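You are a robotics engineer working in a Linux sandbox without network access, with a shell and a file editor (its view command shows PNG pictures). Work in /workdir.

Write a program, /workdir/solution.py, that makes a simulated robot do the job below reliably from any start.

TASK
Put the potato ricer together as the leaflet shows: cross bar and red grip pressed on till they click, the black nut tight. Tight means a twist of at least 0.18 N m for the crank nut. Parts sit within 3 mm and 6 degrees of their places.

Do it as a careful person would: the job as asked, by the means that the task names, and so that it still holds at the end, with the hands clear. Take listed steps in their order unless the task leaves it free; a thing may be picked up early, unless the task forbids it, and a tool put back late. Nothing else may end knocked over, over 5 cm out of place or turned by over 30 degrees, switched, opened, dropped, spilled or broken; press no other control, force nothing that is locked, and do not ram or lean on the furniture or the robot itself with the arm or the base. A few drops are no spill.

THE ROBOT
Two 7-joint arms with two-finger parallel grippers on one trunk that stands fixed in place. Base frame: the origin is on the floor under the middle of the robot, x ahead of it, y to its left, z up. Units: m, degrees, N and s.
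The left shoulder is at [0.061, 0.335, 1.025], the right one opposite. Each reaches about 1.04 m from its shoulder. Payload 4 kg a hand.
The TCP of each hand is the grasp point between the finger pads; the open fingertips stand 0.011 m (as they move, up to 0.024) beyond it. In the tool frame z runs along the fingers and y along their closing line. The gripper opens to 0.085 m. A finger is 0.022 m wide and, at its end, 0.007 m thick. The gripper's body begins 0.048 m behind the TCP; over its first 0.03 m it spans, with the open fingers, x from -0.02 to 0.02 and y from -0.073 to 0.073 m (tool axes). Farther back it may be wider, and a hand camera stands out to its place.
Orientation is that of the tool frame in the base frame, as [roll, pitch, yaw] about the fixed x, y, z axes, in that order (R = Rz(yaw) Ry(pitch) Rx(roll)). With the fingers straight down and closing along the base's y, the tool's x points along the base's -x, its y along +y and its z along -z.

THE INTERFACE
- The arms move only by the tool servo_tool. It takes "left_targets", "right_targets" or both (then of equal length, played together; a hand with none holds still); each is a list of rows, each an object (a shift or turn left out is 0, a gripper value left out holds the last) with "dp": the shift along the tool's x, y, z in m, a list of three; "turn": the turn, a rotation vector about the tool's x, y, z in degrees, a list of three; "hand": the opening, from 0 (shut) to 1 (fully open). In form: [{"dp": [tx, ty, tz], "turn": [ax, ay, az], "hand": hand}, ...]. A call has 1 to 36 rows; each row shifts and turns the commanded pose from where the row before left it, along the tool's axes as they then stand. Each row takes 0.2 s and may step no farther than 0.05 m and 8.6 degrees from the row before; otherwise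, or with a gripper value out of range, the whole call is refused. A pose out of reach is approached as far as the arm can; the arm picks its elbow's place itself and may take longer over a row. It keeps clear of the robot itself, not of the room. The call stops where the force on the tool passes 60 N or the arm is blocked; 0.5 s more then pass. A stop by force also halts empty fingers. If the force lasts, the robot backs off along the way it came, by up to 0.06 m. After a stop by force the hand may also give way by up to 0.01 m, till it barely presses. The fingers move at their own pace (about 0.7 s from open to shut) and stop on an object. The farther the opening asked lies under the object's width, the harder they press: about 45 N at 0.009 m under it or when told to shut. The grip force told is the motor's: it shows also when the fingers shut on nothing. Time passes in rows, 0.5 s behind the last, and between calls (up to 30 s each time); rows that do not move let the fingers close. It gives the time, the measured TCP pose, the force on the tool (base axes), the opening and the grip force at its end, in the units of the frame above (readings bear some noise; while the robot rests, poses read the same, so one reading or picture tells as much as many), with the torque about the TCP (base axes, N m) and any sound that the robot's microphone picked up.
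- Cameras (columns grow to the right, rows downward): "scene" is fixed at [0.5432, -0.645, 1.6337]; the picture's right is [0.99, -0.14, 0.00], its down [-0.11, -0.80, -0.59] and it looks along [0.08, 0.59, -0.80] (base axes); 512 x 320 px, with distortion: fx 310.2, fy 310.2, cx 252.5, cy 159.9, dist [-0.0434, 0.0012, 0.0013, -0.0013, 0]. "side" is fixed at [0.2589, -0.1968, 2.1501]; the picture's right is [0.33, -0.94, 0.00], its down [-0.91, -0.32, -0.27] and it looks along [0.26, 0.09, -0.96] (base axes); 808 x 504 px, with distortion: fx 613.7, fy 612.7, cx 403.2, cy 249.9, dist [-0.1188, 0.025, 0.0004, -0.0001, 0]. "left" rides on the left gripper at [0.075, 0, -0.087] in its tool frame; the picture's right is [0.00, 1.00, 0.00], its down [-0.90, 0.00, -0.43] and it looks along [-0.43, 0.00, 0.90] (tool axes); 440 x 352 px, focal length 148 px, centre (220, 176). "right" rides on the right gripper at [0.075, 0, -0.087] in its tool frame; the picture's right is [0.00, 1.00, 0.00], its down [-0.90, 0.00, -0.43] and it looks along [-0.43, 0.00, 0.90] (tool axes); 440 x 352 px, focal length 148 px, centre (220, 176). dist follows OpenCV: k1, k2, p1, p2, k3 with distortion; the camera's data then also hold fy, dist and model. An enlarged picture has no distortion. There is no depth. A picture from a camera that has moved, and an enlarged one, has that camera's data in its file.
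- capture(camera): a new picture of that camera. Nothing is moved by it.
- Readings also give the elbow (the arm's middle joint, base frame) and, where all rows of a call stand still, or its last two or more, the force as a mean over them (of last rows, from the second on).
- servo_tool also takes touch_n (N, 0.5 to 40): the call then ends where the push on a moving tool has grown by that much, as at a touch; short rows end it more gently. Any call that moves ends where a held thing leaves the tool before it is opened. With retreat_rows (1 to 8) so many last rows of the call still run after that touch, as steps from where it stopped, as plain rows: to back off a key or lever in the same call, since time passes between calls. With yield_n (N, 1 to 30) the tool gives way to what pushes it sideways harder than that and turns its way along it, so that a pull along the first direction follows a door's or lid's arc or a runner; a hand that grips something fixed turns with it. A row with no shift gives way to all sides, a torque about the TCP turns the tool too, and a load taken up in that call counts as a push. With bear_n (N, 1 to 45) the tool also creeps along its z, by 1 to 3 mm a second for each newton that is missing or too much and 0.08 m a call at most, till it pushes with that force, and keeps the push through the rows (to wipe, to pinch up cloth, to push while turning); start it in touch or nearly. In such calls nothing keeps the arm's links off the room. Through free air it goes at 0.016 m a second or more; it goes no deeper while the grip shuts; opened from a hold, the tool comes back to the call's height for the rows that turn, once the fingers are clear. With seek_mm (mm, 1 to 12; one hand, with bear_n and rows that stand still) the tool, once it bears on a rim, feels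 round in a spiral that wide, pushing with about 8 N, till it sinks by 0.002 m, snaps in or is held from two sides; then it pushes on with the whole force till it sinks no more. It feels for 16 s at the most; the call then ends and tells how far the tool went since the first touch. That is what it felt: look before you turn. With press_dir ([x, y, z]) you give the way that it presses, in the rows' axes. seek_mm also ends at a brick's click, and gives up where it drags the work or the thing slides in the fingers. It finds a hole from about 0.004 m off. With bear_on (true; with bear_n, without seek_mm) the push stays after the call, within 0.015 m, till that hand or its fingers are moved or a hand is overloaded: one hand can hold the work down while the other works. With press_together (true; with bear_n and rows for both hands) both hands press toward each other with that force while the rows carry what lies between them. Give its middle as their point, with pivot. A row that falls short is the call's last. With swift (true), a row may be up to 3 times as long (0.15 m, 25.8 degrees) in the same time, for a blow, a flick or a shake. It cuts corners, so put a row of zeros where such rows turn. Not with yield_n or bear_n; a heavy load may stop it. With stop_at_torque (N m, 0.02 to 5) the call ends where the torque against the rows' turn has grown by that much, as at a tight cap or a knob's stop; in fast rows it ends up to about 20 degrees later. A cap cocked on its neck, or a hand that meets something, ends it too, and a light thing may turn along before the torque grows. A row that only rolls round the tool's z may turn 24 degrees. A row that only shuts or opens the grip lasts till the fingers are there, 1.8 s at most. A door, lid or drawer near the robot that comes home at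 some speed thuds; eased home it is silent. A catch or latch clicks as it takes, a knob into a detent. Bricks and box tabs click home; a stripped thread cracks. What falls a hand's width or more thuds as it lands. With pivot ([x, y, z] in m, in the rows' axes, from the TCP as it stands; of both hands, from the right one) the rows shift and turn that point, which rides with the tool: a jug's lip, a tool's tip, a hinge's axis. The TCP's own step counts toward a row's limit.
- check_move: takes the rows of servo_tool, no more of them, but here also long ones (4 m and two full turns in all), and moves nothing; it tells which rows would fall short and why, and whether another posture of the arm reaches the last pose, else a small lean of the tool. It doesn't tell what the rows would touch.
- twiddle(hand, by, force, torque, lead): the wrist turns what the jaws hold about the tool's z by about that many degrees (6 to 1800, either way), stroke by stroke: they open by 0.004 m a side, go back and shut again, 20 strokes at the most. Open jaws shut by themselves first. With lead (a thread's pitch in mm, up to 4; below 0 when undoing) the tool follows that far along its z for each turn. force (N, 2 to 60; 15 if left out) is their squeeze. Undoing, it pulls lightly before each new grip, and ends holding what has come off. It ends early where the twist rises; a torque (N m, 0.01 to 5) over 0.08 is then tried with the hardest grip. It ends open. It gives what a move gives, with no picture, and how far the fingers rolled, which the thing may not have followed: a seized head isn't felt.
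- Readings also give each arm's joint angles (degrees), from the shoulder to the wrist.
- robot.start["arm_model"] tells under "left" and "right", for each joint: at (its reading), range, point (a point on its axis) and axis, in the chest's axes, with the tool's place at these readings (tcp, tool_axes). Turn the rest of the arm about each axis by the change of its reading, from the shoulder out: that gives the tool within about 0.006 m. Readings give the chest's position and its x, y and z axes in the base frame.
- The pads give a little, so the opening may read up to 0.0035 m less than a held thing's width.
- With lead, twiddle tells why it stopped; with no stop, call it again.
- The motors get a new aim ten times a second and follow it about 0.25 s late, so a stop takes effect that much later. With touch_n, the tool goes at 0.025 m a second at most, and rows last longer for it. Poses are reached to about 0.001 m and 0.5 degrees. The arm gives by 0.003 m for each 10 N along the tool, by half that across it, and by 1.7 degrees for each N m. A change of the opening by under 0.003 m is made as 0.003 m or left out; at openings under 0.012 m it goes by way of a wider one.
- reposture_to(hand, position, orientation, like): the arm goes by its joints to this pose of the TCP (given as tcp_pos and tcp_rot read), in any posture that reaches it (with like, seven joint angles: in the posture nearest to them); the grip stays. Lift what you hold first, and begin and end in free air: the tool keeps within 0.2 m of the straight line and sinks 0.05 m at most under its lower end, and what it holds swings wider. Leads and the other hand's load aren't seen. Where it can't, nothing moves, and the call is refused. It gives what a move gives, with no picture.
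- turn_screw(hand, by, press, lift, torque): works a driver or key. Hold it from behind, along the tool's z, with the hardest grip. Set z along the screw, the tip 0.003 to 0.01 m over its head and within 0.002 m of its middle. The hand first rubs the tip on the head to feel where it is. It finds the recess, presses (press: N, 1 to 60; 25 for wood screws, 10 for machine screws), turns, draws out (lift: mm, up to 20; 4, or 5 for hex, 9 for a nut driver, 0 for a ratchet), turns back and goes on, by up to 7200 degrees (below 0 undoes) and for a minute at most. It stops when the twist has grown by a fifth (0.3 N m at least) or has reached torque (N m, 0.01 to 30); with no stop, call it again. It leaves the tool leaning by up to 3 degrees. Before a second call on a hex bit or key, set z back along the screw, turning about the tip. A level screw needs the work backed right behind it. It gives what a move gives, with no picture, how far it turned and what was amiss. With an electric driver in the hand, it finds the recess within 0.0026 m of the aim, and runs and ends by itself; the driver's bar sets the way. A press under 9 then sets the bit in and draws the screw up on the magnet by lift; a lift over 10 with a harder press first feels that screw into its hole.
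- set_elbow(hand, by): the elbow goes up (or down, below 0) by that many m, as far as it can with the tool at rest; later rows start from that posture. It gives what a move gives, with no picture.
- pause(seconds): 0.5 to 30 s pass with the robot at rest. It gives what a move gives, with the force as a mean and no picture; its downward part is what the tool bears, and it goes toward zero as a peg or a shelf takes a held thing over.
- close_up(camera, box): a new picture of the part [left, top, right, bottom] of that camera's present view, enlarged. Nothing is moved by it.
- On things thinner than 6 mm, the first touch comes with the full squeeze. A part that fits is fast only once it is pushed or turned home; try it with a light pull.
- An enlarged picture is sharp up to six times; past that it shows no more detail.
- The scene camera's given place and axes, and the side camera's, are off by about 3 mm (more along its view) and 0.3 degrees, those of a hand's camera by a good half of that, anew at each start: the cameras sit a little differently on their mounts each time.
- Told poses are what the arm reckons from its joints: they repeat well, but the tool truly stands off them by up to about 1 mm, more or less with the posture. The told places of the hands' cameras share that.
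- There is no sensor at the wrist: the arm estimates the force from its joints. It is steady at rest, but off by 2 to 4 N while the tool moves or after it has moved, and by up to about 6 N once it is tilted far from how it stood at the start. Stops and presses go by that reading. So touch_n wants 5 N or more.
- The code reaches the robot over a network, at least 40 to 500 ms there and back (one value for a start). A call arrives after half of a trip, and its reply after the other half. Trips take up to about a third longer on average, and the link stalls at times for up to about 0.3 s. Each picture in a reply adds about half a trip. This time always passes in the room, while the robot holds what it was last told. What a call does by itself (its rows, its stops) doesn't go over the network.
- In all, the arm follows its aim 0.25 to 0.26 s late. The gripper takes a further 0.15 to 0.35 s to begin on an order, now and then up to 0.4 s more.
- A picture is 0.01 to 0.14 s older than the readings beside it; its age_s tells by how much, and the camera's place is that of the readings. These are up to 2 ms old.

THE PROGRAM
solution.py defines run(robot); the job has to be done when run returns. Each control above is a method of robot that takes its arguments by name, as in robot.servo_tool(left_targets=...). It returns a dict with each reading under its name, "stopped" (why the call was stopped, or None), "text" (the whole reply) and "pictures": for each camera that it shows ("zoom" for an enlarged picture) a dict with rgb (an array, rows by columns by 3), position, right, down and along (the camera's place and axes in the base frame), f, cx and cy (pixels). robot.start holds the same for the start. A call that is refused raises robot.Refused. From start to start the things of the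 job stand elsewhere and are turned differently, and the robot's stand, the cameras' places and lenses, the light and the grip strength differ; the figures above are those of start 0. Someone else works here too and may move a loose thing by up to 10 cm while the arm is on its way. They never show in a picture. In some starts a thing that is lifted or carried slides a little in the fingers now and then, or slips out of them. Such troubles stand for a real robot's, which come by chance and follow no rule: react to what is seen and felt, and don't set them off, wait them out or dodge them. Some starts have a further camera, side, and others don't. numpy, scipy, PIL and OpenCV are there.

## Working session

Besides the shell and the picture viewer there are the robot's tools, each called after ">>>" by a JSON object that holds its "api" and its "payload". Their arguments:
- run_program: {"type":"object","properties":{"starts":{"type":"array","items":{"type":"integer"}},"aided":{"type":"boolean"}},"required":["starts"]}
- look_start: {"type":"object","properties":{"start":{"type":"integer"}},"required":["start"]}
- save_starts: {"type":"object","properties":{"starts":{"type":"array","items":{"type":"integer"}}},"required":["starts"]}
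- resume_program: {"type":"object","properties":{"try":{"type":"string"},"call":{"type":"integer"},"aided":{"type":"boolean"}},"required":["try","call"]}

Start 0 reads:
time_s: 0.0
left_tcp_pos: [0.4401, 0.1336, 1.1163]
left_tcp_rot: [-180.0, 0.0, -180.0]
left_wrist_force: [0.0, 0.0, 0.0]
left_ft_torque: [0.0, 0.0, 0.0]
left_finger_gap: 0.0852
left_gripper_force: 0.1
left_joint angles: [6.1, 18.3, -31.0, 74.3, 9.3, 89.9, 144.2]
left_elbow: [0.1889, 0.3229, 1.4249]
right_tcp_pos: [0.4051, -0.2188, 1.1137]
right_tcp_rot: [-180.0, 0.1, 179.9]
right_wrist_force: [0.0, 0.0, 0.0]
right_ft_torque: [0.0, 0.0, 0.0]
right_finger_gap: 0.0852
right_gripper_force: 0.1
right_joint angles: [-38.6, 25.0, -85.3, 85.5, 25.0, 92.0, 134.7]
right_elbow: [0.1869, -0.4459, 1.4089]
chest position: [-0.0001, 0.0, 1.0247]
chest axes: [[1.0, 0.0, 0.0], [0.0, 1.0, 0.0], [0.0, 0.0, 1.0]]
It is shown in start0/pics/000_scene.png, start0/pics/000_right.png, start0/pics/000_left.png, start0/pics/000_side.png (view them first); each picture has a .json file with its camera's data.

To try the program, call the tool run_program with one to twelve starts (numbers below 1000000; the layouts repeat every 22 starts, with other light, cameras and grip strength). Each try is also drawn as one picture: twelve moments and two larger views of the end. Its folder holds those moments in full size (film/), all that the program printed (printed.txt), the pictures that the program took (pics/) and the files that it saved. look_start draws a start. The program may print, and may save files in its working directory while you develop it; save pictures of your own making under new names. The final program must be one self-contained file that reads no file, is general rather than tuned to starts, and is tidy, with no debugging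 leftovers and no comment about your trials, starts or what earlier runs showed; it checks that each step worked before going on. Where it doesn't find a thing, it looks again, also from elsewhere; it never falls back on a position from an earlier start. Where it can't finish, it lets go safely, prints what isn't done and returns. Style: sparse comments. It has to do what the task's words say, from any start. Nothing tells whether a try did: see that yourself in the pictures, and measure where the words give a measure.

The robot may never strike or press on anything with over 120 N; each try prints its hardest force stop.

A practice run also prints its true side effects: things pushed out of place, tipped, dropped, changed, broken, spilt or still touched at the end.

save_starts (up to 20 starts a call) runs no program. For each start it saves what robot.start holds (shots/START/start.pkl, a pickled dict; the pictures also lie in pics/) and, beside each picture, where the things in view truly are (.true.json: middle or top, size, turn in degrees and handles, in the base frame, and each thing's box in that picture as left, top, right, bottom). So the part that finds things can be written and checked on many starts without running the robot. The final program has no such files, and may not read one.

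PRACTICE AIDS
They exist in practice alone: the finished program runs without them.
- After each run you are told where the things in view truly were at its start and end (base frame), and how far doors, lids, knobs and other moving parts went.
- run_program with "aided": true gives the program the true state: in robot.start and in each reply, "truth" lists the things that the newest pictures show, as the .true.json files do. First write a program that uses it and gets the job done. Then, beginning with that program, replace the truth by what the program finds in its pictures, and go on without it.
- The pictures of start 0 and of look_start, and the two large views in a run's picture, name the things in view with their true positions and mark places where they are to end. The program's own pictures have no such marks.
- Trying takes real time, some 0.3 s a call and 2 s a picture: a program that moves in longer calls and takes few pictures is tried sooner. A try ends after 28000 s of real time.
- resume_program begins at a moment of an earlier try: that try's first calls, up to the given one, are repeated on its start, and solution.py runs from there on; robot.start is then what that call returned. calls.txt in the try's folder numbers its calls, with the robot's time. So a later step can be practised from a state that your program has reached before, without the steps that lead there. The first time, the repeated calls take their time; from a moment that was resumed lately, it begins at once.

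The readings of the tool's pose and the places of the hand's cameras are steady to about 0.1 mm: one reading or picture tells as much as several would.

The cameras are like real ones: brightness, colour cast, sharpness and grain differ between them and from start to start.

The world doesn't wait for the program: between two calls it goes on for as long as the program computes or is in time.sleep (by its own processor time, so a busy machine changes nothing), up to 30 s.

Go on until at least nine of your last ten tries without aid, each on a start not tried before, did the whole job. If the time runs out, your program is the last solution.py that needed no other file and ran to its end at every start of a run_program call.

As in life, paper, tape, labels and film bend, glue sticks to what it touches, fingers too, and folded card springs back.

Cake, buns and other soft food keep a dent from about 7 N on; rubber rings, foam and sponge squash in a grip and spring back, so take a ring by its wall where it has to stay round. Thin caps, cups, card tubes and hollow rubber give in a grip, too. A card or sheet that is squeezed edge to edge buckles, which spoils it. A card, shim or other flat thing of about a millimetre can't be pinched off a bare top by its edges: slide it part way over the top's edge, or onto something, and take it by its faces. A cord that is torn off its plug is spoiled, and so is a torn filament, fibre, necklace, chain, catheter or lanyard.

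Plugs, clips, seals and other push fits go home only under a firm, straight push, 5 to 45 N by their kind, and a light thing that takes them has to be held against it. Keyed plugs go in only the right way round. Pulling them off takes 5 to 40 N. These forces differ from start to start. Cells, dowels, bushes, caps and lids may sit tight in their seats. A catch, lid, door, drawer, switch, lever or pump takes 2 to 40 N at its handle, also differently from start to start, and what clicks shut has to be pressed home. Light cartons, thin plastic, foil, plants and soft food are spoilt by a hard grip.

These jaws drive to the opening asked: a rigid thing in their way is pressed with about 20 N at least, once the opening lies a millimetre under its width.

```bash
cd /workdir; ls -laR . | head -60; nproc; free -g; python3 -c "import cv2, numpy, scipy; print(cv2.__version__, numpy.__version__, scipy.__version__)"
```

```text
.:
total 16
drwxr-xr-x  4 agent agent 4096 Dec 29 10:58 .
drwxr-xr-x 22 root  root  4096 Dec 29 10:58 ..
drwxr-xr-x  2 agent agent 4096 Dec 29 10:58 pics
drwxr-xr-x  3 agent agent 4096 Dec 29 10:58 start0

./pics:
total 8
drwxr-xr-x 2 agent agent 4096 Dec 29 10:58 .
drwxr-xr-x 4 agent agent 4096 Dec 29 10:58 ..

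./start0:
total 12
drwxr-xr-x 3 agent agent 4096 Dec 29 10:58 .
drwxr-xr-x 4 agent agent 4096 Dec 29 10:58 ..
drwxr-xr-x 2 agent agent 4096 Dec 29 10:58 pics

./start0/pics:
total 1288
drwxr-xr-x 2 agent agent   4096 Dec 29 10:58 .
drwxr-xr-x 3 agent agent   4096 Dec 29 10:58 ..
-rw-r--r-- 1 agent agent    192 Jan  1  1970 000_left.json
-rw-r--r-- 1 agent agent 200173 Jan  1  1970 000_left.png
-rw-r--r-- 1 agent agent    194 Jan  1  1970 000_right.json
-rw-r--r-- 1 agent agent 241817 Jan  1  1970 000_right.png
-rw-r--r-- 1 agent agent    274 Jan  1  1970 000_scene.json
-rw-r--r-- 1 agent agent 249304 Jan  1  1970 000_scene.png
-rw-r--r-- 1 agent agent    277 Jan  1  1970 000_side.json
-rw-r--r-- 1 agent agent 595481 Jan  1  1970 000_side.png
2
               total        used        free      shared  buff/cache   available
Mem:               3           0           3           0           0           3
Swap:              0           0           0
4.12.0 2.3.5 1.16.1
```

View /workdir/start0/pics/000_scene.png

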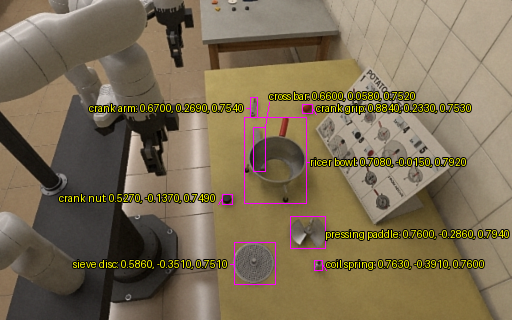

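View /workdir/start0/pics/000_side.png

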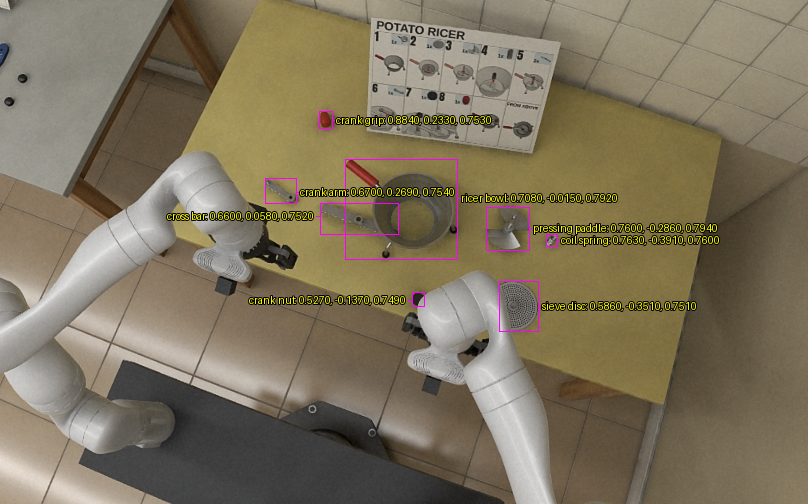

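View /workdir/start0/pics/000_left.png

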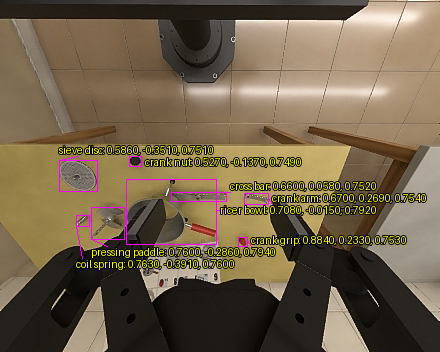

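View /workdir/start0/pics/000_right.png

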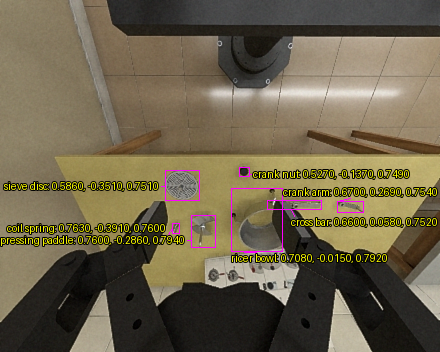

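>>> {"api": "save_starts", "payload": {"starts": [0,1,2,3,4,5,6,7,8,9,10,11,12,13,14,15,16,17,18,19]}}

```text
shots/0: start.pkl, pics/000_scene.true.json, pics/000_right.true.json, pics/000_left.true.json, pics/000_side.true.json
shots/1: start.pkl, pics/000_scene.true.json, pics/000_right.true.json, pics/000_left.true.json, pics/000_side.true.json
shots/2: start.pkl, pics/000_scene.true.json, pics/000_right.true.json, pics/000_left.true.json, pics/000_side.true.json
shots/3: start.pkl, pics/000_scene.true.json, pics/000_right.true.json, pics/000_left.true.json, pics/000_side.true.json
shots/4: start.pkl, pics/000_scene.true.json, pics/000_right.true.json, pics/000_left.true.json, pics/000_side.true.json
shots/5: start.pkl, pics/000_scene.true.json, pics/000_right.true.json, pics/000_left.true.json, pics/000_side.true.json
shots/6: start.pkl, pics/000_scene.true.json, pics/000_right.true.json, pics/000_left.true.json, pics/000_side.true.json
shots/7: start.pkl, pics/000_scene.true.json, pics/000_right.true.json, pics/000_left.true.json, pics/000_side.true.json
shots/8: start.pkl, pics/000_scene.true.json, pics/000_right.true.json, pics/000_left.true.json, pics/000_side.true.json
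shots/9: start.pkl, pics/000_scene.true.json, pics/000_right.true.json, pics/000_left.true.json, pics/000_side.true.json
shots/10: start.pkl, pics/000_scene.true.json, pics/000_right.true.json, pics/000_left.true.json, pics/000_side.true.json
shots/11: start.pkl, pics/000_scene.true.json, pics/000_right.true.json, pics/000_left.true.json, pics/000_side.true.json
shots/12: start.pkl, pics/000_scene.true.json, pics/000_right.true.json, pics/000_left.true.json, pics/000_side.true.json
shots/13: start.pkl, pics/000_scene.true.json, pics/000_right.true.json, pics/000_left.true.json, pics/000_side.true.json
shots/14: start.pkl, pics/000_scene.true.json, pics/000_right.true.json, pics/000_left.true.json, pics/000_side.true.json
shots/15: start.pkl, pics/000_scene.true.json, pics/000_right.true.json, pics/000_left.true.json, pics/000_side.true.json
shots/16: start.pkl, pics/000_scene.true.json, pics/000_right.true.json, pics/000_left.true.json, pics/000_side.true.json
shots/17: start.pkl, pics/000_scene.true.json, pics/000_right.true.json, pics/000_left.true.json, pics/000_side.true.json
shots/18: start.pkl, pics/000_scene.true.json, pics/000_right.true.json, pics/000_left.true.json, pics/000_side.true.json
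shots/19: start.pkl, pics/000_scene.true.json, pics/000_right.true.json, pics/000_left.true.json, pics/000_side.true.json
```

```bash
cd /workdir; cat start0/pics/*.json; echo; ls shots shots/0 shots/0/pics; cat shots/0/pics/*scene.true.json
```

```text
{"position": [0.3664, 0.1333, 1.2042], "right": [0.0001, 1.0, 0.0001], "down": [0.9032, -0.0002, 0.4292], "along": [0.4292, 0.0, -0.9032], "f": 148.2, "cx": 220.0, "cy": 176.0, "age_s": 0.023}{"position": [0.3306, -0.219, 1.2006], "right": [0.0013, 1.0, 0.0003], "down": [0.902, -0.0013, 0.4317], "along": [0.4317, -0.0003, -0.902], "f": 148.2, "cx": 220.0, "cy": 176.0, "age_s": 0.047}{"position": [0.5432, -0.645, 1.6337], "right": [0.9902, -0.1393, 0.0], "down": [-0.112, -0.796, -0.5949], "along": [0.0829, 0.5891, -0.8038], "f": 310.2, "cx": 252.5, "cy": 159.9, "fy": 310.2, "dist": [-0.0434, 0.0012, 0.0013, -0.0013, 0], "model": "radial", "age_s": 0.05}{"position": [0.2589, -0.1968, 2.1501], "right": [0.3317, -0.9434, 0.0], "down": [-0.9079, -0.3192, -0.2718], "along": [0.2564, 0.0902, -0.9623], "f": 613.7, "cx": 403.2, "cy": 249.9, "fy": 612.7, "dist": [-0.1188, 0.025, 0.0004, -0.0001, 0], "model": "radial", "age_s": 0.046}
shots:
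0
1
10
11
12
13
14
15
16
17
18
19
2
3
4
5
6
7
8
9

shots/0:
pics
start.pkl

shots/0/pics:
000_left.json
000_left.png
000_left.true.json
000_right.json
000_right.png
000_right.true.json
000_scene.json
000_scene.png
000_scene.true.json
000_side.json
000_side.png
000_side.true.json
{"time_s": 0.0, "things": [{"name": "ricer bowl", "centre": [0.708, -0.015, 0.792], "size": [0.291, 0.201, 0.104], "yaw": -110.0, "tilt": 0, "foot_top_z": [0.74, 0.844], "box": [244, 117, 306, 203]}, {"name": "sieve disc", "centre": [0.586, -0.351, 0.751], "size": [0.118, 0.118, 0.023], "yaw": -89.0, "tilt": 0, "foot_top_z": [0.74, 0.763], "box": [234, 242, 275, 284]}, {"name": "pressing paddle", "centre": [0.76, -0.286, 0.794], "size": [0.106, 0.106, 0.109], "yaw": -72.0, "tilt": 0, "foot_top_z": [0.74, 0.849], "box": [290, 216, 325, 248]}, {"name": "coil spring", "centre": [0.763, -0.391, 0.76], "size": [0.017, 0.017, 0.041], "yaw": 9.0, "tilt": 0, "foot_top_z": [0.74, 0.781], "box": [314, 260, 322, 270]}, {"name": "crank arm", "centre": [0.67, 0.269, 0.754], "size": [0.09, 0.022, 0.028], "yaw": 75.0, "tilt": 0, "foot_top_z": [0.74, 0.768], "box": [250, 97, 257, 117]}, {"name": "cross bar", "centre": [0.66, 0.058, 0.752], "size": [0.196, 0.022, 0.024], "yaw": -92.0, "tilt": 0, "foot_top_z": [0.74, 0.764], "box": [253, 127, 265, 171]}, {"name": "crank nut", "centre": [0.527, -0.137, 0.749], "size": [0.03, 0.03, 0.018], "yaw": 153.0, "tilt": 0, "foot_top_z": [0.74, 0.758], "box": [222, 194, 232, 204]}, {"name": "crank grip", "centre": [0.884, 0.233, 0.753], "size": [0.028, 0.028, 0.039], "yaw": 33.0, "tilt": 85, "foot_top_z": [0.738, 0.769], "box": [302, 104, 312, 113]}]}
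```

```bash
cd /workdir; python3 -c "
import pickle, json, glob, numpy as np
s=pickle.load(open('shots/0/start.pkl','rb'))
for k,v in s.items():
    if k=='pictures':
        for c,p in v.items(): print(c,{a:(b.shape if a=='rgb' else b) for a,b in p.items()})
    else: print(k,v)
for i in range(20):
    s=pickle.load(open(f'shots/{i}/start.pkl','rb'))
    print('start',i,s['left_tcp_pos'],s['right_tcp_pos'],s['chest position'] if 'chest position' in s else '', {c:(p['rgb'].shape[:2],p['f']) for c,p in s['pictures'].items()})
"

```

```text
stopped None
text time_s: 0.0
left_tcp_pos: [0.4401, 0.1336, 1.1163]
left_tcp_rot: [-180.0, 0.0, -180.0]
left_wrist_force: [0.0, 0.0, 0.0]
left_ft_torque: [0.0, 0.0, 0.0]
left_finger_gap: 0.0852
left_gripper_force: 0.1
left_joint angles: [6.1, 18.3, -31.0, 74.3, 9.3, 89.9, 144.2]
left_elbow: [0.1889, 0.3229, 1.4249]
right_tcp_pos: [0.4051, -0.2188, 1.1137]
right_tcp_rot: [-180.0, 0.1, 179.9]
right_wrist_force: [0.0, 0.0, 0.0]
right_ft_torque: [0.0, 0.0, 0.0]
right_finger_gap: 0.0852
right_gripper_force: 0.1
right_joint angles: [-38.6, 25.0, -85.3, 85.5, 25.0, 92.0, 134.7]
right_elbow: [0.1869, -0.4459, 1.4089]
chest position: [-0.0001, 0.0, 1.0247]
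chest axes: [[1.0, 0.0, 0.0], [0.0, 1.0, 0.0], [0.0, 0.0, 1.0]]
time_s 0.0
left_tcp_pos [0.4401, 0.1336, 1.1163]
left_tcp_rot [-180.0, 0.0, -180.0]
left_wrist_force [0.0, 0.0, 0.0]
left_ft_torque [0.0, 0.0, 0.0]
left_finger_gap 0.0852
left_gripper_force 0.1
left_joint angles [6.1, 18.3, -31.0, 74.3, 9.3, 89.9, 144.2]
left_elbow [0.1889, 0.3229, 1.4249]
right_tcp_pos [0.4051, -0.2188, 1.1137]
right_tcp_rot [-180.0, 0.1, 179.9]
right_wrist_force [0.0, 0.0, 0.0]
right_ft_torque [0.0, 0.0, 0.0]
right_finger_gap 0.0852
right_gripper_force 0.1
right_joint angles [-38.6, 25.0, -85.3, 85.5, 25.0, 92.0, 134.7]
right_elbow [0.1869, -0.4459, 1.4089]
chest position [-0.0001, 0.0, 1.0247]
chest axes [[1.0, 0.0, 0.0], [0.0, 1.0, 0.0], [0.0, 0.0, 1.0]]
scene {'position': array([ 0.5432, -0.645 ,  1.6337]), 'right': array([ 0.9902, -0.1393,  0.    ]), 'down': array([-0.112 , -0.796 , -0.5949]), 'along': array([ 0.0829,  0.5891, -0.8038]), 'f': 310.2, 'cx': 252.5, 'cy': 159.9, 'fy': 310.2, 'dist': array([-0.0434,  0.0012,  0.0013, -0.0013,  0.    ]), 'model': 'radial', 'age_s': 0.05, 'rgb': (320, 512, 3)}
right {'position': array([ 0.3306, -0.219 ,  1.2006]), 'right': array([1.3e-03, 1.0e+00, 3.0e-04]), 'down': array([ 0.902 , -0.0013,  0.4317]), 'along': array([ 4.317e-01, -3.000e-04, -9.020e-01]), 'f': 148.2, 'cx': 220.0, 'cy': 176.0, 'age_s': 0.047, 'rgb': (352, 440, 3)}
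left {'position': array([0.3664, 0.1333, 1.2042]), 'right': array([1.e-04, 1.e+00, 1.e-04]), 'down': array([ 9.032e-01, -2.000e-04,  4.292e-01]), 'along': array([ 0.4292,  0.    , -0.9032]), 'f': 148.2, 'cx': 220.0, 'cy': 176.0, 'age_s': 0.023, 'rgb': (352, 440, 3)}
side {'position': array([ 0.2589, -0.1968,  2.1501]), 'right': array([ 0.3317, -0.9434,  0.    ]), 'down': array([-0.9079, -0.3192, -0.2718]), 'along': array([ 0.2564,  0.0902, -0.9623]), 'f': 613.7, 'cx': 403.2, 'cy': 249.9, 'fy': 612.7, 'dist': array([-1.188e-01,  2.500e-02,  4.000e-04, -1.000e-04,  0.000e+00]), 'model': 'radial', 'age_s': 0.046, 'rgb': (504, 808, 3)}
arm_model {'left': {'at': [6.06, 18.29, -30.99, 74.27, 9.32, 89.93, 144.23], 'range': [[-175.0, 175.0], [-126.0, 126.0], [-175.0, 175.0], [2.0, 145.0], [-175.0, 175.0], [-117.0, 117.0], [-175.0, 175.0]], 'point': [[0.06, 0.33, -0.1284], [0.0606, 0.3353, 0.0], [0.1269, 0.3347, 0.1997], [0.1889, 0.3226, 0.4005], [0.3543, 0.1957, 0.4012], [0.4402, 0.1336, 0.401], [0.4401, 0.1336, 0.2336]], 'axis': [[0.0, 0.0, -1.0], [0.1055, 0.9944, 0.0], [0.3121, -0.0331, 0.9495], [0.5766, 0.8009, -0.1616], [0.8114, -0.5845, -0.0016], [0.5845, 0.8114, 0.0003], [-0.0001, 0.0004, -1.0]], 'slides': [False, False, False, False, False, False, False], 'tcp': [0.44, 0.1336, 0.0915], 'tool_axes': [[-1.0, -0.0001, 0.0001], [-0.0001, 1.0, 0.0004], [-0.0001, 0.0004, -1.0]]}, 'right': {'at': [-38.62, 24.98, -85.28, 85.46, 24.98, 92.01, 134.74], 'range': [[-175.0, 175.0], [-126.0, 126.0], [-175.0, 175.0], [2.0, 145.0], [-175.0, 175.0], [-117.0, 117.0], [-175.0, 175.0]], 'point': [[0.06, -0.33, -0.1284], [0.0566, -0.3342, 0.0], [0.1221, -0.3946, 0.1907], [0.1873, -0.4461, 0.3841], [0.3299, -0.2943, 0.3945], [0.4044, -0.2191, 0.3984], [0.4047, -0.2189, 0.231]], 'axis': [[0.0,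 0.0, 1.0], [0.6241, 0.7813, 0.0], [-0.3299, 0.2636, -0.9065], [-0.6545, 0.6281, 0.4208], [-0.7043, -0.7089, -0.0372], [-0.7094, 0.7048, -0.0013], [-0.0024, -0.0005, 1.0]], 'slides': [False, False, False, False, False, False, False], 'tcp': [0.405, -0.2188, 0.0889], 'tool_axes': [[-1.0, 0.0013, -0.0024], [0.0013, 1.0, 0.0005], [0.0024, 0.0005, -1.0]]}}
start 0 [0.4401, 0.1336, 1.1163] [0.4051, -0.2188, 1.1137] [-0.0001, 0.0, 1.0247] {'scene': ((320, 512), 310.2), 'right': ((352, 440), 148.2), 'left': ((352, 440), 148.2), 'side': ((504, 808), 613.7)}
start 1 [0.4291, 0.1658, 1.0929] [0.4296, -0.1637, 1.0959] [-0.0001, -0.0, 1.0247] {'scene': ((320, 512), 290.4), 'right': ((352, 440), 148.2), 'left': ((352, 440), 148.2), 'side': ((504, 808), 609.6)}
start 2 [0.374, 0.0415, 1.0555] [0.3914, -0.2415, 1.1233] [-0.0001, 0.0001, 1.0249] {'scene': ((320, 512), 346.9), 'right': ((352, 440), 148.2), 'left': ((352, 440), 148.2), 'side': ((504, 808), 613.7)}
start 3 [0.4393, 0.1362, 1.1111] [0.4091, -0.2093, 1.0955] [-0.0, -0.0001, 1.0248] {'scene': ((320, 512), 324.5), 'right': ((352, 440), 148.2), 'left': ((352, 440), 148.2), 'side': ((504, 808), 572.2)}
start 4 [0.498, 0.2174, 1.0414] [0.4051, -0.2187, 1.0919] [-0.0, 0.0, 1.0249] {'scene': ((320, 512), 314.4), 'right': ((352, 440), 148.2), 'left': ((352, 440), 148.2), 'side': ((504, 808), 613.7)}
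start 5 [0.4386, 0.1378, 1.1296] [0.4322, -0.156, 1.1288] [-0.0001, 0.0001, 1.025] {'scene': ((320, 512), 331.6), 'right': ((352, 440), 148.2), 'left': ((352, 440), 148.2), 'side': ((504, 808), 613.7)}
start 6 [0.4924, 0.2298, 1.0388] [0.4229, -0.1805, 1.0739] [-0.0001, -0.0002, 1.0247] {'scene': ((320, 512), 317.2), 'right': ((352, 440), 148.2), 'left': ((352, 440), 148.2), 'side': ((504, 808), 480.9)}
start 7 [0.479, 0.2565, 1.0673] [0.4223, -0.1818, 1.1458] [0.0001, -0.0002, 1.0247] {'scene': ((320, 512), 331.2), 'right': ((352, 440), 148.2), 'left': ((352, 440), 148.2), 'side': ((504, 808), 613.7)}
start 8 [0.4353, 0.1476, 1.105] [0.4315, -0.329, 1.1216] [0.0001, 0.0, 1.0247] {'scene': ((320, 512), 284.1), 'right': ((352, 440), 148.2), 'left': ((352, 440), 148.2), 'side': ((504, 808), 613.7)}
start 9 [0.4214, 0.1845, 1.0864] [0.43, -0.1629, 1.0777] [0.0, 0.0002, 1.0246] {'scene': ((320, 512), 416.8), 'right': ((352, 440), 148.2), 'left': ((352, 440), 148.2), 'side': ((504, 808), 404.6)}
start 10 [0.413, 0.2032, 1.1235] [0.434, -0.1515, 1.1168] [-0.0, -0.0002, 1.0248] {'scene': ((320, 512), 356.3), 'right': ((352, 440), 148.2), 'left': ((352, 440), 148.2), 'side': ((504, 808), 572.3)}
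start 11 [0.4326, 0.1566, 1.1171] [0.3857, -0.2506, 1.1199] [-0.0, 0.0, 1.0248] {'scene': ((320, 512), 416.8), 'right': ((352, 440), 148.2), 'left': ((352, 440), 148.2), 'side': ((504, 808), 613.7)}
start 12 [0.4499, 0.0952, 1.1023] [0.4957, -0.223, 1.0516] [0.0001, 0.0001, 1.0249] {'scene': ((320, 512), 288.8), 'right': ((352, 440), 148.2), 'left': ((352, 440), 148.2), 'side': ((504, 808), 613.7)}
start 13 [0.413, 0.2014, 1.0956] [0.4828, -0.2496, 1.0391] [0.0, -0.0, 1.0249] {'scene': ((320, 512), 285.4), 'right': ((352, 440), 148.2), 'left': ((352, 440), 148.2), 'side': ((504, 808), 536.0)}
start 14 [0.4132, 0.2012, 1.147] [0.435, -0.1507, 1.1385] [0.0, 0.0001, 1.0247] {'scene': ((320, 512), 316.0), 'right': ((352, 440), 148.2), 'left': ((352, 440), 148.2), 'side': ((504, 808), 613.7)}
start 15 [0.4452, 0.1154, 1.0631] [0.417, -0.1938, 1.1237] [-0.0001, 0.0, 1.0247] {'scene': ((320, 512), 305.4), 'right': ((352, 440), 148.2), 'left': ((352, 440), 148.2), 'side': ((504, 808), 573.3)}
start 16 [0.4341, 0.1511, 1.0617] [0.4333, -0.1533, 1.095] [-0.0, 0.0002, 1.0248] {'scene': ((320, 512), 416.8), 'right': ((352, 440), 148.2), 'left': ((352, 440), 148.2), 'side': ((504, 808), 601.1)}
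start 17 [0.4693, 0.2737, 1.1067] [0.4204, -0.1867, 1.0708] [-0.0, -0.0001, 1.0247] {'scene': ((320, 512), 318.3), 'right': ((352, 440), 148.2), 'left': ((352, 440), 148.2), 'side': ((504, 808), 418.1)}
start 18 [0.4054, 0.2176, 1.11] [0.4159, -0.1962, 1.0785] [0.0, 0.0001, 1.0247] {'scene': ((320, 512), 312.2), 'right': ((352, 440), 148.2), 'left': ((352, 440), 148.2), 'side': ((504, 808), 613.7)}
start 19 [0.4795, 0.2559, 1.0689] [0.4095, -0.209, 1.1366] [-0.0, -0.0001, 1.0248] {'scene': ((320, 512), 347.3), 'right': ((352, 440), 148.2), 'left': ((352, 440), 148.2), 'side': ((504, 808), 547.5)}
```

>>> {"api": "save_starts", "payload": {"starts": [20,21,22,23]}}

```text
shots/20: start.pkl, pics/000_scene.true.json, pics/000_right.true.json, pics/000_left.true.json, pics/000_side.true.json
shots/21: start.pkl, pics/000_scene.true.json, pics/000_right.true.json, pics/000_left.true.json, pics/000_side.true.json
shots/22: start.pkl, pics/000_scene.true.json, pics/000_right.true.json, pics/000_left.true.json, pics/000_side.true.json
shots/23: start.pkl, pics/000_scene.true.json, pics/000_right.true.json, pics/000_left.true.json, pics/000_side.true.json
```

```bash
cd /workdir; python3 -c "
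import pickle, json, glob, numpy as np
for i in range(24):
    th={}
    for f in glob.glob(f'shots/{i}/pics/*.true.json'):
        for t in json.load(open(f))['things']: th[t['name']]=t
    print('start',i)
    for n in sorted(th):
        t=th[n]; print('   ',n[:14].ljust(14),t['centre'],t['size'],t['yaw'],t['tilt'],t['foot_top_z'][0]) if i<6 else None
    if i>=6: print('   ',' '.join(f\"{n.split()[-1]}({th[n]['centre'][0]:.2f},{th[n]['centre'][1]:.2f},{th[n]['yaw']:.0f},t{th[n]['tilt']})\" for n in sorted(th)), th['ricer bowl']['size'], th['ricer bowl']['foot_top_z'])
"
cat > solution.py <<'E'
def run(robot):
    r = robot.close_up(camera="side", box=[360, 10, 570, 160])
    print(r["text"])
    print({k:v for k,v in r["pictures"]["zoom"].items() if k!='rgb'}, r["pictures"]["zoom"]["rgb"].shape)
    for b in ([365,15,470,90],[460,25,565,100],[365,75,470,150],[450,85,555,160]):
        robot.close_up(camera="side", box=b)
    robot.close_up(camera="side", box=[310, 150, 470, 270])
    robot.close_up(camera="scene", box=[215, 95, 335, 215])
    robot.close_up(camera="scene", box=[225, 205, 335, 290])
E
```

```text
start 0
    coil spring    [0.763, -0.391, 0.76] [0.017, 0.017, 0.041] 9.0 0 0.74
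    crank arm      [0.67, 0.269, 0.754] [0.09, 0.022, 0.028] 75.0 0 0.74
    crank grip     [0.884, 0.233, 0.753] [0.028, 0.028, 0.039] 33.0 85 0.738
    crank nut      [0.527, -0.137, 0.749] [0.03, 0.03, 0.018] 153.0 0 0.74
    cross bar      [0.66, 0.058, 0.752] [0.196, 0.022, 0.024] -92.0 0 0.74
    pressing paddl [0.76, -0.286, 0.794] [0.106, 0.106, 0.109] -72.0 0 0.74
    ricer bowl     [0.708, -0.015, 0.792] [0.291, 0.201, 0.104] -110.0 0 0.74
    sieve disc     [0.586, -0.351, 0.751] [0.118, 0.118, 0.023] -89.0 0 0.74
start 1
    coil spring    [0.519, -0.306, 0.76] [0.017, 0.017, 0.041] -29.0 0 0.74
    crank arm      [0.685, 0.495, 0.754] [0.09, 0.022, 0.028] 4.0 0 0.74
    crank grip     [0.87, 0.322, 0.753] [0.028, 0.028, 0.039] -24.0 85 0.738
    crank nut      [0.754, -0.18, 0.749] [0.03, 0.03, 0.018] 11.0 0 0.74
    cross bar      [0.554, 0.299, 0.752] [0.196, 0.022, 0.024] -84.0 0 0.74
    pressing paddl [0.715, -0.304, 0.794] [0.106, 0.106, 0.109] -151.0 0 0.74
    ricer bowl     [0.647, 0.119, 0.792] [0.291, 0.201, 0.104] -95.0 0 0.74
    sieve disc     [0.606, -0.132, 0.751] [0.118, 0.118, 0.023] -82.0 0 0.74
start 2
    coil spring    [0.521, -0.392, 0.76] [0.017, 0.017, 0.041] -176.0 0 0.74
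    crank arm      [0.752, 0.244, 0.754] [0.09, 0.022, 0.028] 89.0 0 0.74
    crank grip     [0.648, 0.179, 0.753] [0.028, 0.028, 0.039] -172.0 85 0.738
    crank nut      [0.681, -0.525, 0.749] [0.03, 0.03, 0.018] 154.0 0 0.74
    cross bar      [0.815, 0.063, 0.752] [0.196, 0.022, 0.024] 104.0 0 0.74
    pressing paddl [0.761, -0.343, 0.794] [0.106, 0.106, 0.109] 1.0 0 0.74
    ricer bowl     [0.644, -0.028, 0.792] [0.291, 0.201, 0.104] -95.0 0 0.74
    sieve disc     [0.572, -0.27, 0.751] [0.118, 0.118, 0.023] -80.0 0 0.74
start 3
    coil spring    [0.536, -0.424, 0.76] [0.017, 0.017, 0.041] -21.0 0 0.74
    crank arm      [0.727, 0.246, 0.754] [0.09, 0.022, 0.028] 108.0 0 0.74
    crank grip     [0.831, 0.119, 0.753] [0.028, 0.028, 0.039] -7.0 85 0.738
    crank nut      [0.673, -0.443, 0.749] [0.03, 0.03, 0.018] -1.0 0 0.74
    cross bar      [0.631, 0.277, 0.752] [0.196, 0.022, 0.024] 79.0 0 0.74
    pressing paddl [0.739, -0.304, 0.794] [0.106, 0.106, 0.109] -6.0 0 0.74
    ricer bowl     [0.676, -0.048, 0.792] [0.291, 0.201, 0.104] 86.0 0 0.74
    sieve disc     [0.541, -0.304, 0.751] [0.118, 0.118, 0.023] -117.0 0 0.74
start 4
    coil spring    [0.626, -0.343, 0.76] [0.017, 0.017, 0.041] 74.0 0 0.74
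    crank arm      [0.748, 0.346, 0.754] [0.09, 0.022, 0.028] -145.0 0 0.74
    crank grip     [0.83, -0.005, 0.753] [0.028, 0.028, 0.039] -102.0 85 0.738
    crank nut      [0.717, -0.162, 0.749] [0.03, 0.03, 0.018] 158.0 0 0.74
    cross bar      [0.52, 0.219, 0.752] [0.196, 0.022, 0.024] 82.0 0 0.74
    pressing paddl [0.778, -0.377, 0.794] [0.106, 0.106, 0.109] -75.0 0 0.74
    ricer bowl     [0.661, 0.05, 0.792] [0.291, 0.201, 0.104] -90.0 0 0.74
    sieve disc     [0.609, -0.247, 0.751] [0.118, 0.118, 0.023] -95.0 0 0.74
start 5
    coil spring    [0.671, -0.411, 0.76] [0.017, 0.017, 0.041] -143.0 0 0.74
    crank arm      [0.74, 0.333, 0.754] [0.09, 0.022, 0.028] -139.0 0 0.74
    crank grip     [0.572, 0.315, 0.753] [0.028, 0.028, 0.039] -87.0 85 0.738
    crank nut      [0.81, -0.111, 0.749] [0.03, 0.03, 0.018] 107.0 0 0.74
    cross bar      [0.62, 0.207, 0.752] [0.196, 0.022, 0.024] -14.0 0 0.74
    pressing paddl [0.723, -0.273, 0.794] [0.106, 0.106, 0.109] 85.0 0 0.74
    ricer bowl     [0.656, -0.003, 0.792] [0.291, 0.201, 0.104] -87.0 0 0.74
    sieve disc     [0.561, -0.284, 0.751] [0.118, 0.118, 0.023] -91.0 0 0.74
start 6
    spring(0.79,-0.28,-151,t0) arm(0.70,0.33,172,t0) grip(0.82,0.07,-98,t85) nut(0.50,-0.16,-42,t0) bar(0.58,0.14,-97,t0) paddle(0.64,-0.19,-95,t0) bowl(0.65,0.05,-85,t0) disc(0.55,-0.35,-82,t0) [0.291, 0.201, 0.104] [0.74, 0.844]
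start 7
    spring(0.63,-0.18,121,t0) arm(0.75,0.30,69,t0) grip(0.54,0.30,128,t85) nut(0.78,-0.06,131,t0) bar(0.60,0.27,-98,t0) paddle(0.75,-0.24,75,t0) bowl(0.62,0.07,-91,t0) disc(0.62,-0.46,154,t0) [0.291, 0.201, 0.104] [0.74, 0.844]
start 8
    spring(0.64,-0.29,54,t0) arm(0.75,0.29,99,t0) grip(0.84,0.12,130,t85) nut(0.67,-0.39,-176,t0) bar(0.62,0.18,-14,t0) paddle(0.75,-0.29,8,t0) bowl(0.68,-0.09,-9,t0) disc(0.75,-0.50,102,t0) [0.291, 0.201, 0.104] [0.74, 0.844]
start 9
    spring(0.52,-0.01,29,t0) arm(0.67,0.35,-15,t0) grip(0.82,0.24,-12,t85) nut(0.68,-0.30,-72,t0) bar(0.51,0.20,89,t0) paddle(0.76,-0.16,-56,t0) bowl(0.65,0.12,-88,t0) disc(0.60,-0.13,-86,t0) [0.291, 0.201, 0.104] [0.74, 0.844]
start 10
    spring(0.60,-0.27,-28,t0) arm(0.58,0.28,172,t0) grip(0.86,0.21,115,t85) nut(0.74,-0.35,-136,t0) bar(0.53,0.14,88,t0) paddle(0.75,-0.14,104,t0) bowl(0.66,0.10,-90,t0) disc(0.56,-0.16,66,t0) [0.291, 0.201, 0.104] [0.74, 0.844]
start 11
    spring(0.73,-0.37,-121,t0) arm(0.76,0.20,137,t0) grip(0.78,0.37,-172,t85) nut(0.59,-0.33,-12,t0) bar(0.62,0.29,-77,t0) paddle(0.83,-0.22,-28,t0) bowl(0.67,0.01,0,t0) disc(0.67,-0.18,-7,t0) [0.291, 0.201, 0.104] [0.74, 0.844]
start 12
    spring(0.85,-0.40,-133,t0) arm(0.73,0.28,11,t0) grip(0.78,0.40,153,t85) nut(0.62,-0.38,132,t0) bar(0.62,0.33,107,t0) paddle(0.78,-0.28,102,t0) bowl(0.65,0.05,-90,t0) disc(0.63,-0.22,86,t0) [0.291, 0.201, 0.104] [0.74, 0.844]
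start 13
    spring(0.55,-0.12,135,t0) arm(0.53,0.22,96,t0) grip(0.81,0.38,177,t85) nut(0.54,-0.17,-167,t0) bar(0.63,0.48,77,t0) paddle(0.77,-0.31,-43,t0) bowl(0.69,0.15,-84,t0) disc(0.68,-0.13,-27,t0) [0.291, 0.201, 0.104] [0.74, 0.844]
start 14
    spring(0.59,-0.36,138,t0) arm(0.85,0.38,8,t0) grip(0.67,0.46,30,t85) nut(0.62,-0.28,-35,t0) bar(0.56,0.40,114,t0) paddle(0.73,-0.25,-110,t0) bowl(0.67,0.12,-88,t0) disc(0.56,-0.15,108,t0) [0.291, 0.201, 0.104] [0.74, 0.844]
start 15
    spring(0.67,-0.36,5,t0) arm(0.71,0.28,-29,t0) grip(0.66,0.39,-137,t85) nut(0.57,-0.33,164,t0) bar(0.67,0.14,173,t0) paddle(0.74,-0.18,0,t0) bowl(0.71,-0.01,180,t0) disc(0.58,-0.22,-59,t0) [0.291, 0.201, 0.104] [0.74, 0.844]
start 16
    spring(0.58,-0.20,61,t0) arm(0.72,0.40,71,t0) grip(0.72,0.22,18,t85) nut(0.78,-0.01,-127,t0) bar(0.62,0.10,-80,t0) paddle(0.77,-0.34,-46,t0) bowl(0.62,-0.01,-95,t0) disc(0.60,-0.38,1,t0) [0.291, 0.201, 0.104] [0.74, 0.844]
start 17
    spring(0.80,-0.31,118,t0) arm(0.52,0.31,88,t0) grip(0.64,0.42,132,t85) nut(0.50,-0.07,108,t0) bar(0.66,0.26,-50,t0) paddle(0.57,-0.32,-81,t0) bowl(0.68,0.12,-97,t0) disc(0.63,-0.14,-125,t0) [0.291, 0.201, 0.104] [0.74, 0.844]
start 18
    spring(0.73,-0.19,64,t0) arm(0.70,0.37,71,t0) grip(0.52,0.19,-134,t85) nut(0.68,-0.34,-80,t0) bar(0.61,0.39,-105,t0) paddle(0.83,-0.19,102,t0) bowl(0.71,0.10,-110,t0) disc(0.56,-0.18,89,t0) [0.291, 0.201, 0.104] [0.74, 0.844]
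start 19
    spring(0.71,-0.26,-112,t0) arm(0.64,0.30,-160,t0) grip(0.55,0.34,-38,t85) nut(0.72,-0.19,-164,t0) bar(0.54,0.12,84,t0) paddle(0.83,-0.22,178,t0) bowl(0.69,0.07,-92,t0) disc(0.55,-0.19,166,t0) [0.291, 0.201, 0.104] [0.74, 0.844]
start 20
    spring(0.50,0.02,-180,t0) arm(0.74,0.41,-177,t0) grip(0.73,0.29,179,t85) nut(0.62,-0.36,151,t0) bar(0.81,0.27,-92,t0) paddle(0.72,-0.31,-161,t0) bowl(0.65,0.04,-84,t0) disc(0.55,-0.21,107,t0) [0.291, 0.201, 0.104] [0.74, 0.844]
start 21
    spring(0.56,-0.48,-76,t0) arm(0.60,0.14,90,t0) grip(0.73,0.12,-76,t85) nut(0.73,-0.48,-14,t0) bar(0.72,0.32,-92,t0) paddle(0.75,-0.35,12,t0) bowl(0.64,-0.08,-97,t0) disc(0.56,-0.35,165,t0) [0.291, 0.201, 0.104] [0.74, 0.844]
start 22
    spring(0.76,-0.39,9,t0) arm(0.67,0.27,75,t0) grip(0.88,0.23,33,t85) nut(0.53,-0.14,153,t0) bar(0.66,0.06,-92,t0) paddle(0.76,-0.29,-72,t0) bowl(0.71,-0.01,-110,t0) disc(0.59,-0.35,-89,t0) [0.291, 0.201, 0.104] [0.74, 0.844]
start 23
    spring(0.52,-0.31,-29,t0) arm(0.69,0.49,4,t0) grip(0.87,0.32,-24,t85) nut(0.75,-0.18,11,t0) bar(0.55,0.30,-84,t0) paddle(0.71,-0.30,-151,t0) bowl(0.65,0.12,-95,t0) disc(0.61,-0.13,-82,t0) [0.291, 0.201, 0.104] [0.74, 0.844]
```

>>> {"api": "run_program", "payload": {"starts": [0]}}

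```text
start 0: the program ran to its end; ended at 2 s after 8 calls; force stops 0; side effects: none; picture: runs/003_start0/film.png
truly, at the start (base frame, m): ricer bowl middle [0.708, -0.015, 0.792], turned -110.0 degrees; sieve disc middle [0.586, -0.351, 0.751], turned -89.0 degrees; pressing paddle middle [0.76, -0.286, 0.794], turned -72.0 degrees; coil spring middle [0.763, -0.391, 0.76], turned 9.0 degrees; crank arm middle [0.67, 0.269, 0.754], turned 75.0 degrees; cross bar middle [0.66, 0.058, 0.752], turned -92.0 degrees; crank nut middle [0.527, -0.137, 0.749], turned 153.0 degrees; crank grip middle [0.884, 0.233, 0.753], turned 33.0 degrees
truly, at the end (base frame, m): ricer bowl middle [0.708, -0.015, 0.792], turned -110.0 degrees; sieve disc middle [0.586, -0.351, 0.751], turned -89.0 degrees; pressing paddle middle [0.76, -0.286, 0.794], turned -72.0 degrees; coil spring middle [0.763, -0.391, 0.76], turned 9.0 degrees; crank arm middle [0.67, 0.269, 0.754], turned 75.0 degrees; cross bar middle [0.66, 0.058, 0.752], turned -92.0 degrees; crank nut middle [0.527, -0.137, 0.749], turned 153.0 degrees; crank grip middle [0.884, 0.233, 0.753], turned 33.0 degrees
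3.23 times; it has an f, cx and cy of its own
{'position': array([ 0.2589, -0.1968,  2.1501]), 'right': array([ 0.3317, -0.9434,  0.    ]), 'down': array([-0.9079, -0.3192, -0.2718]), 'along': array([ 0.2564,  0.0902, -0.9623]), 'f': 1982.2, 'cx': 197.9, 'cy': 798.3, 'age_s': 0.035} (507, 808, 3)
```

```bash
cd /workdir; ls -R runs/003_start0; cat runs/003_start0/calls.txt
```

```text
runs/003_start0:
calls.txt
film
film.png
pics
printed.txt
solution.py

runs/003_start0/film:
00_0s.png
01_0s.png
02_0s.png
03_0s.png
04_0s.png
05_0s.png
06_2s.png
07_2s.png
08_2s.png
09_2s.png
10_2s.png
11_2s.png

runs/003_start0/pics:
000_left.json
000_left.png
000_right.json
000_right.png
000_scene.json
000_scene.png
000_side.json
000_side.png
001_zoom.json
001_zoom.png
002_zoom.json
002_zoom.png
003_zoom.json
003_zoom.png
004_zoom.json
004_zoom.png
005_zoom.json
005_zoom.png
006_zoom.json
006_zoom.png
007_zoom.json
007_zoom.png
008_zoom.json
008_zoom.png
1 0.1 s close_up
2 0.3 s close_up
3 0.5 s close_up
4 0.7 s close_up
5 0.8 s close_up
6 1.0 s close_up
7 1.2 s close_up
8 1.4 s close_up
```

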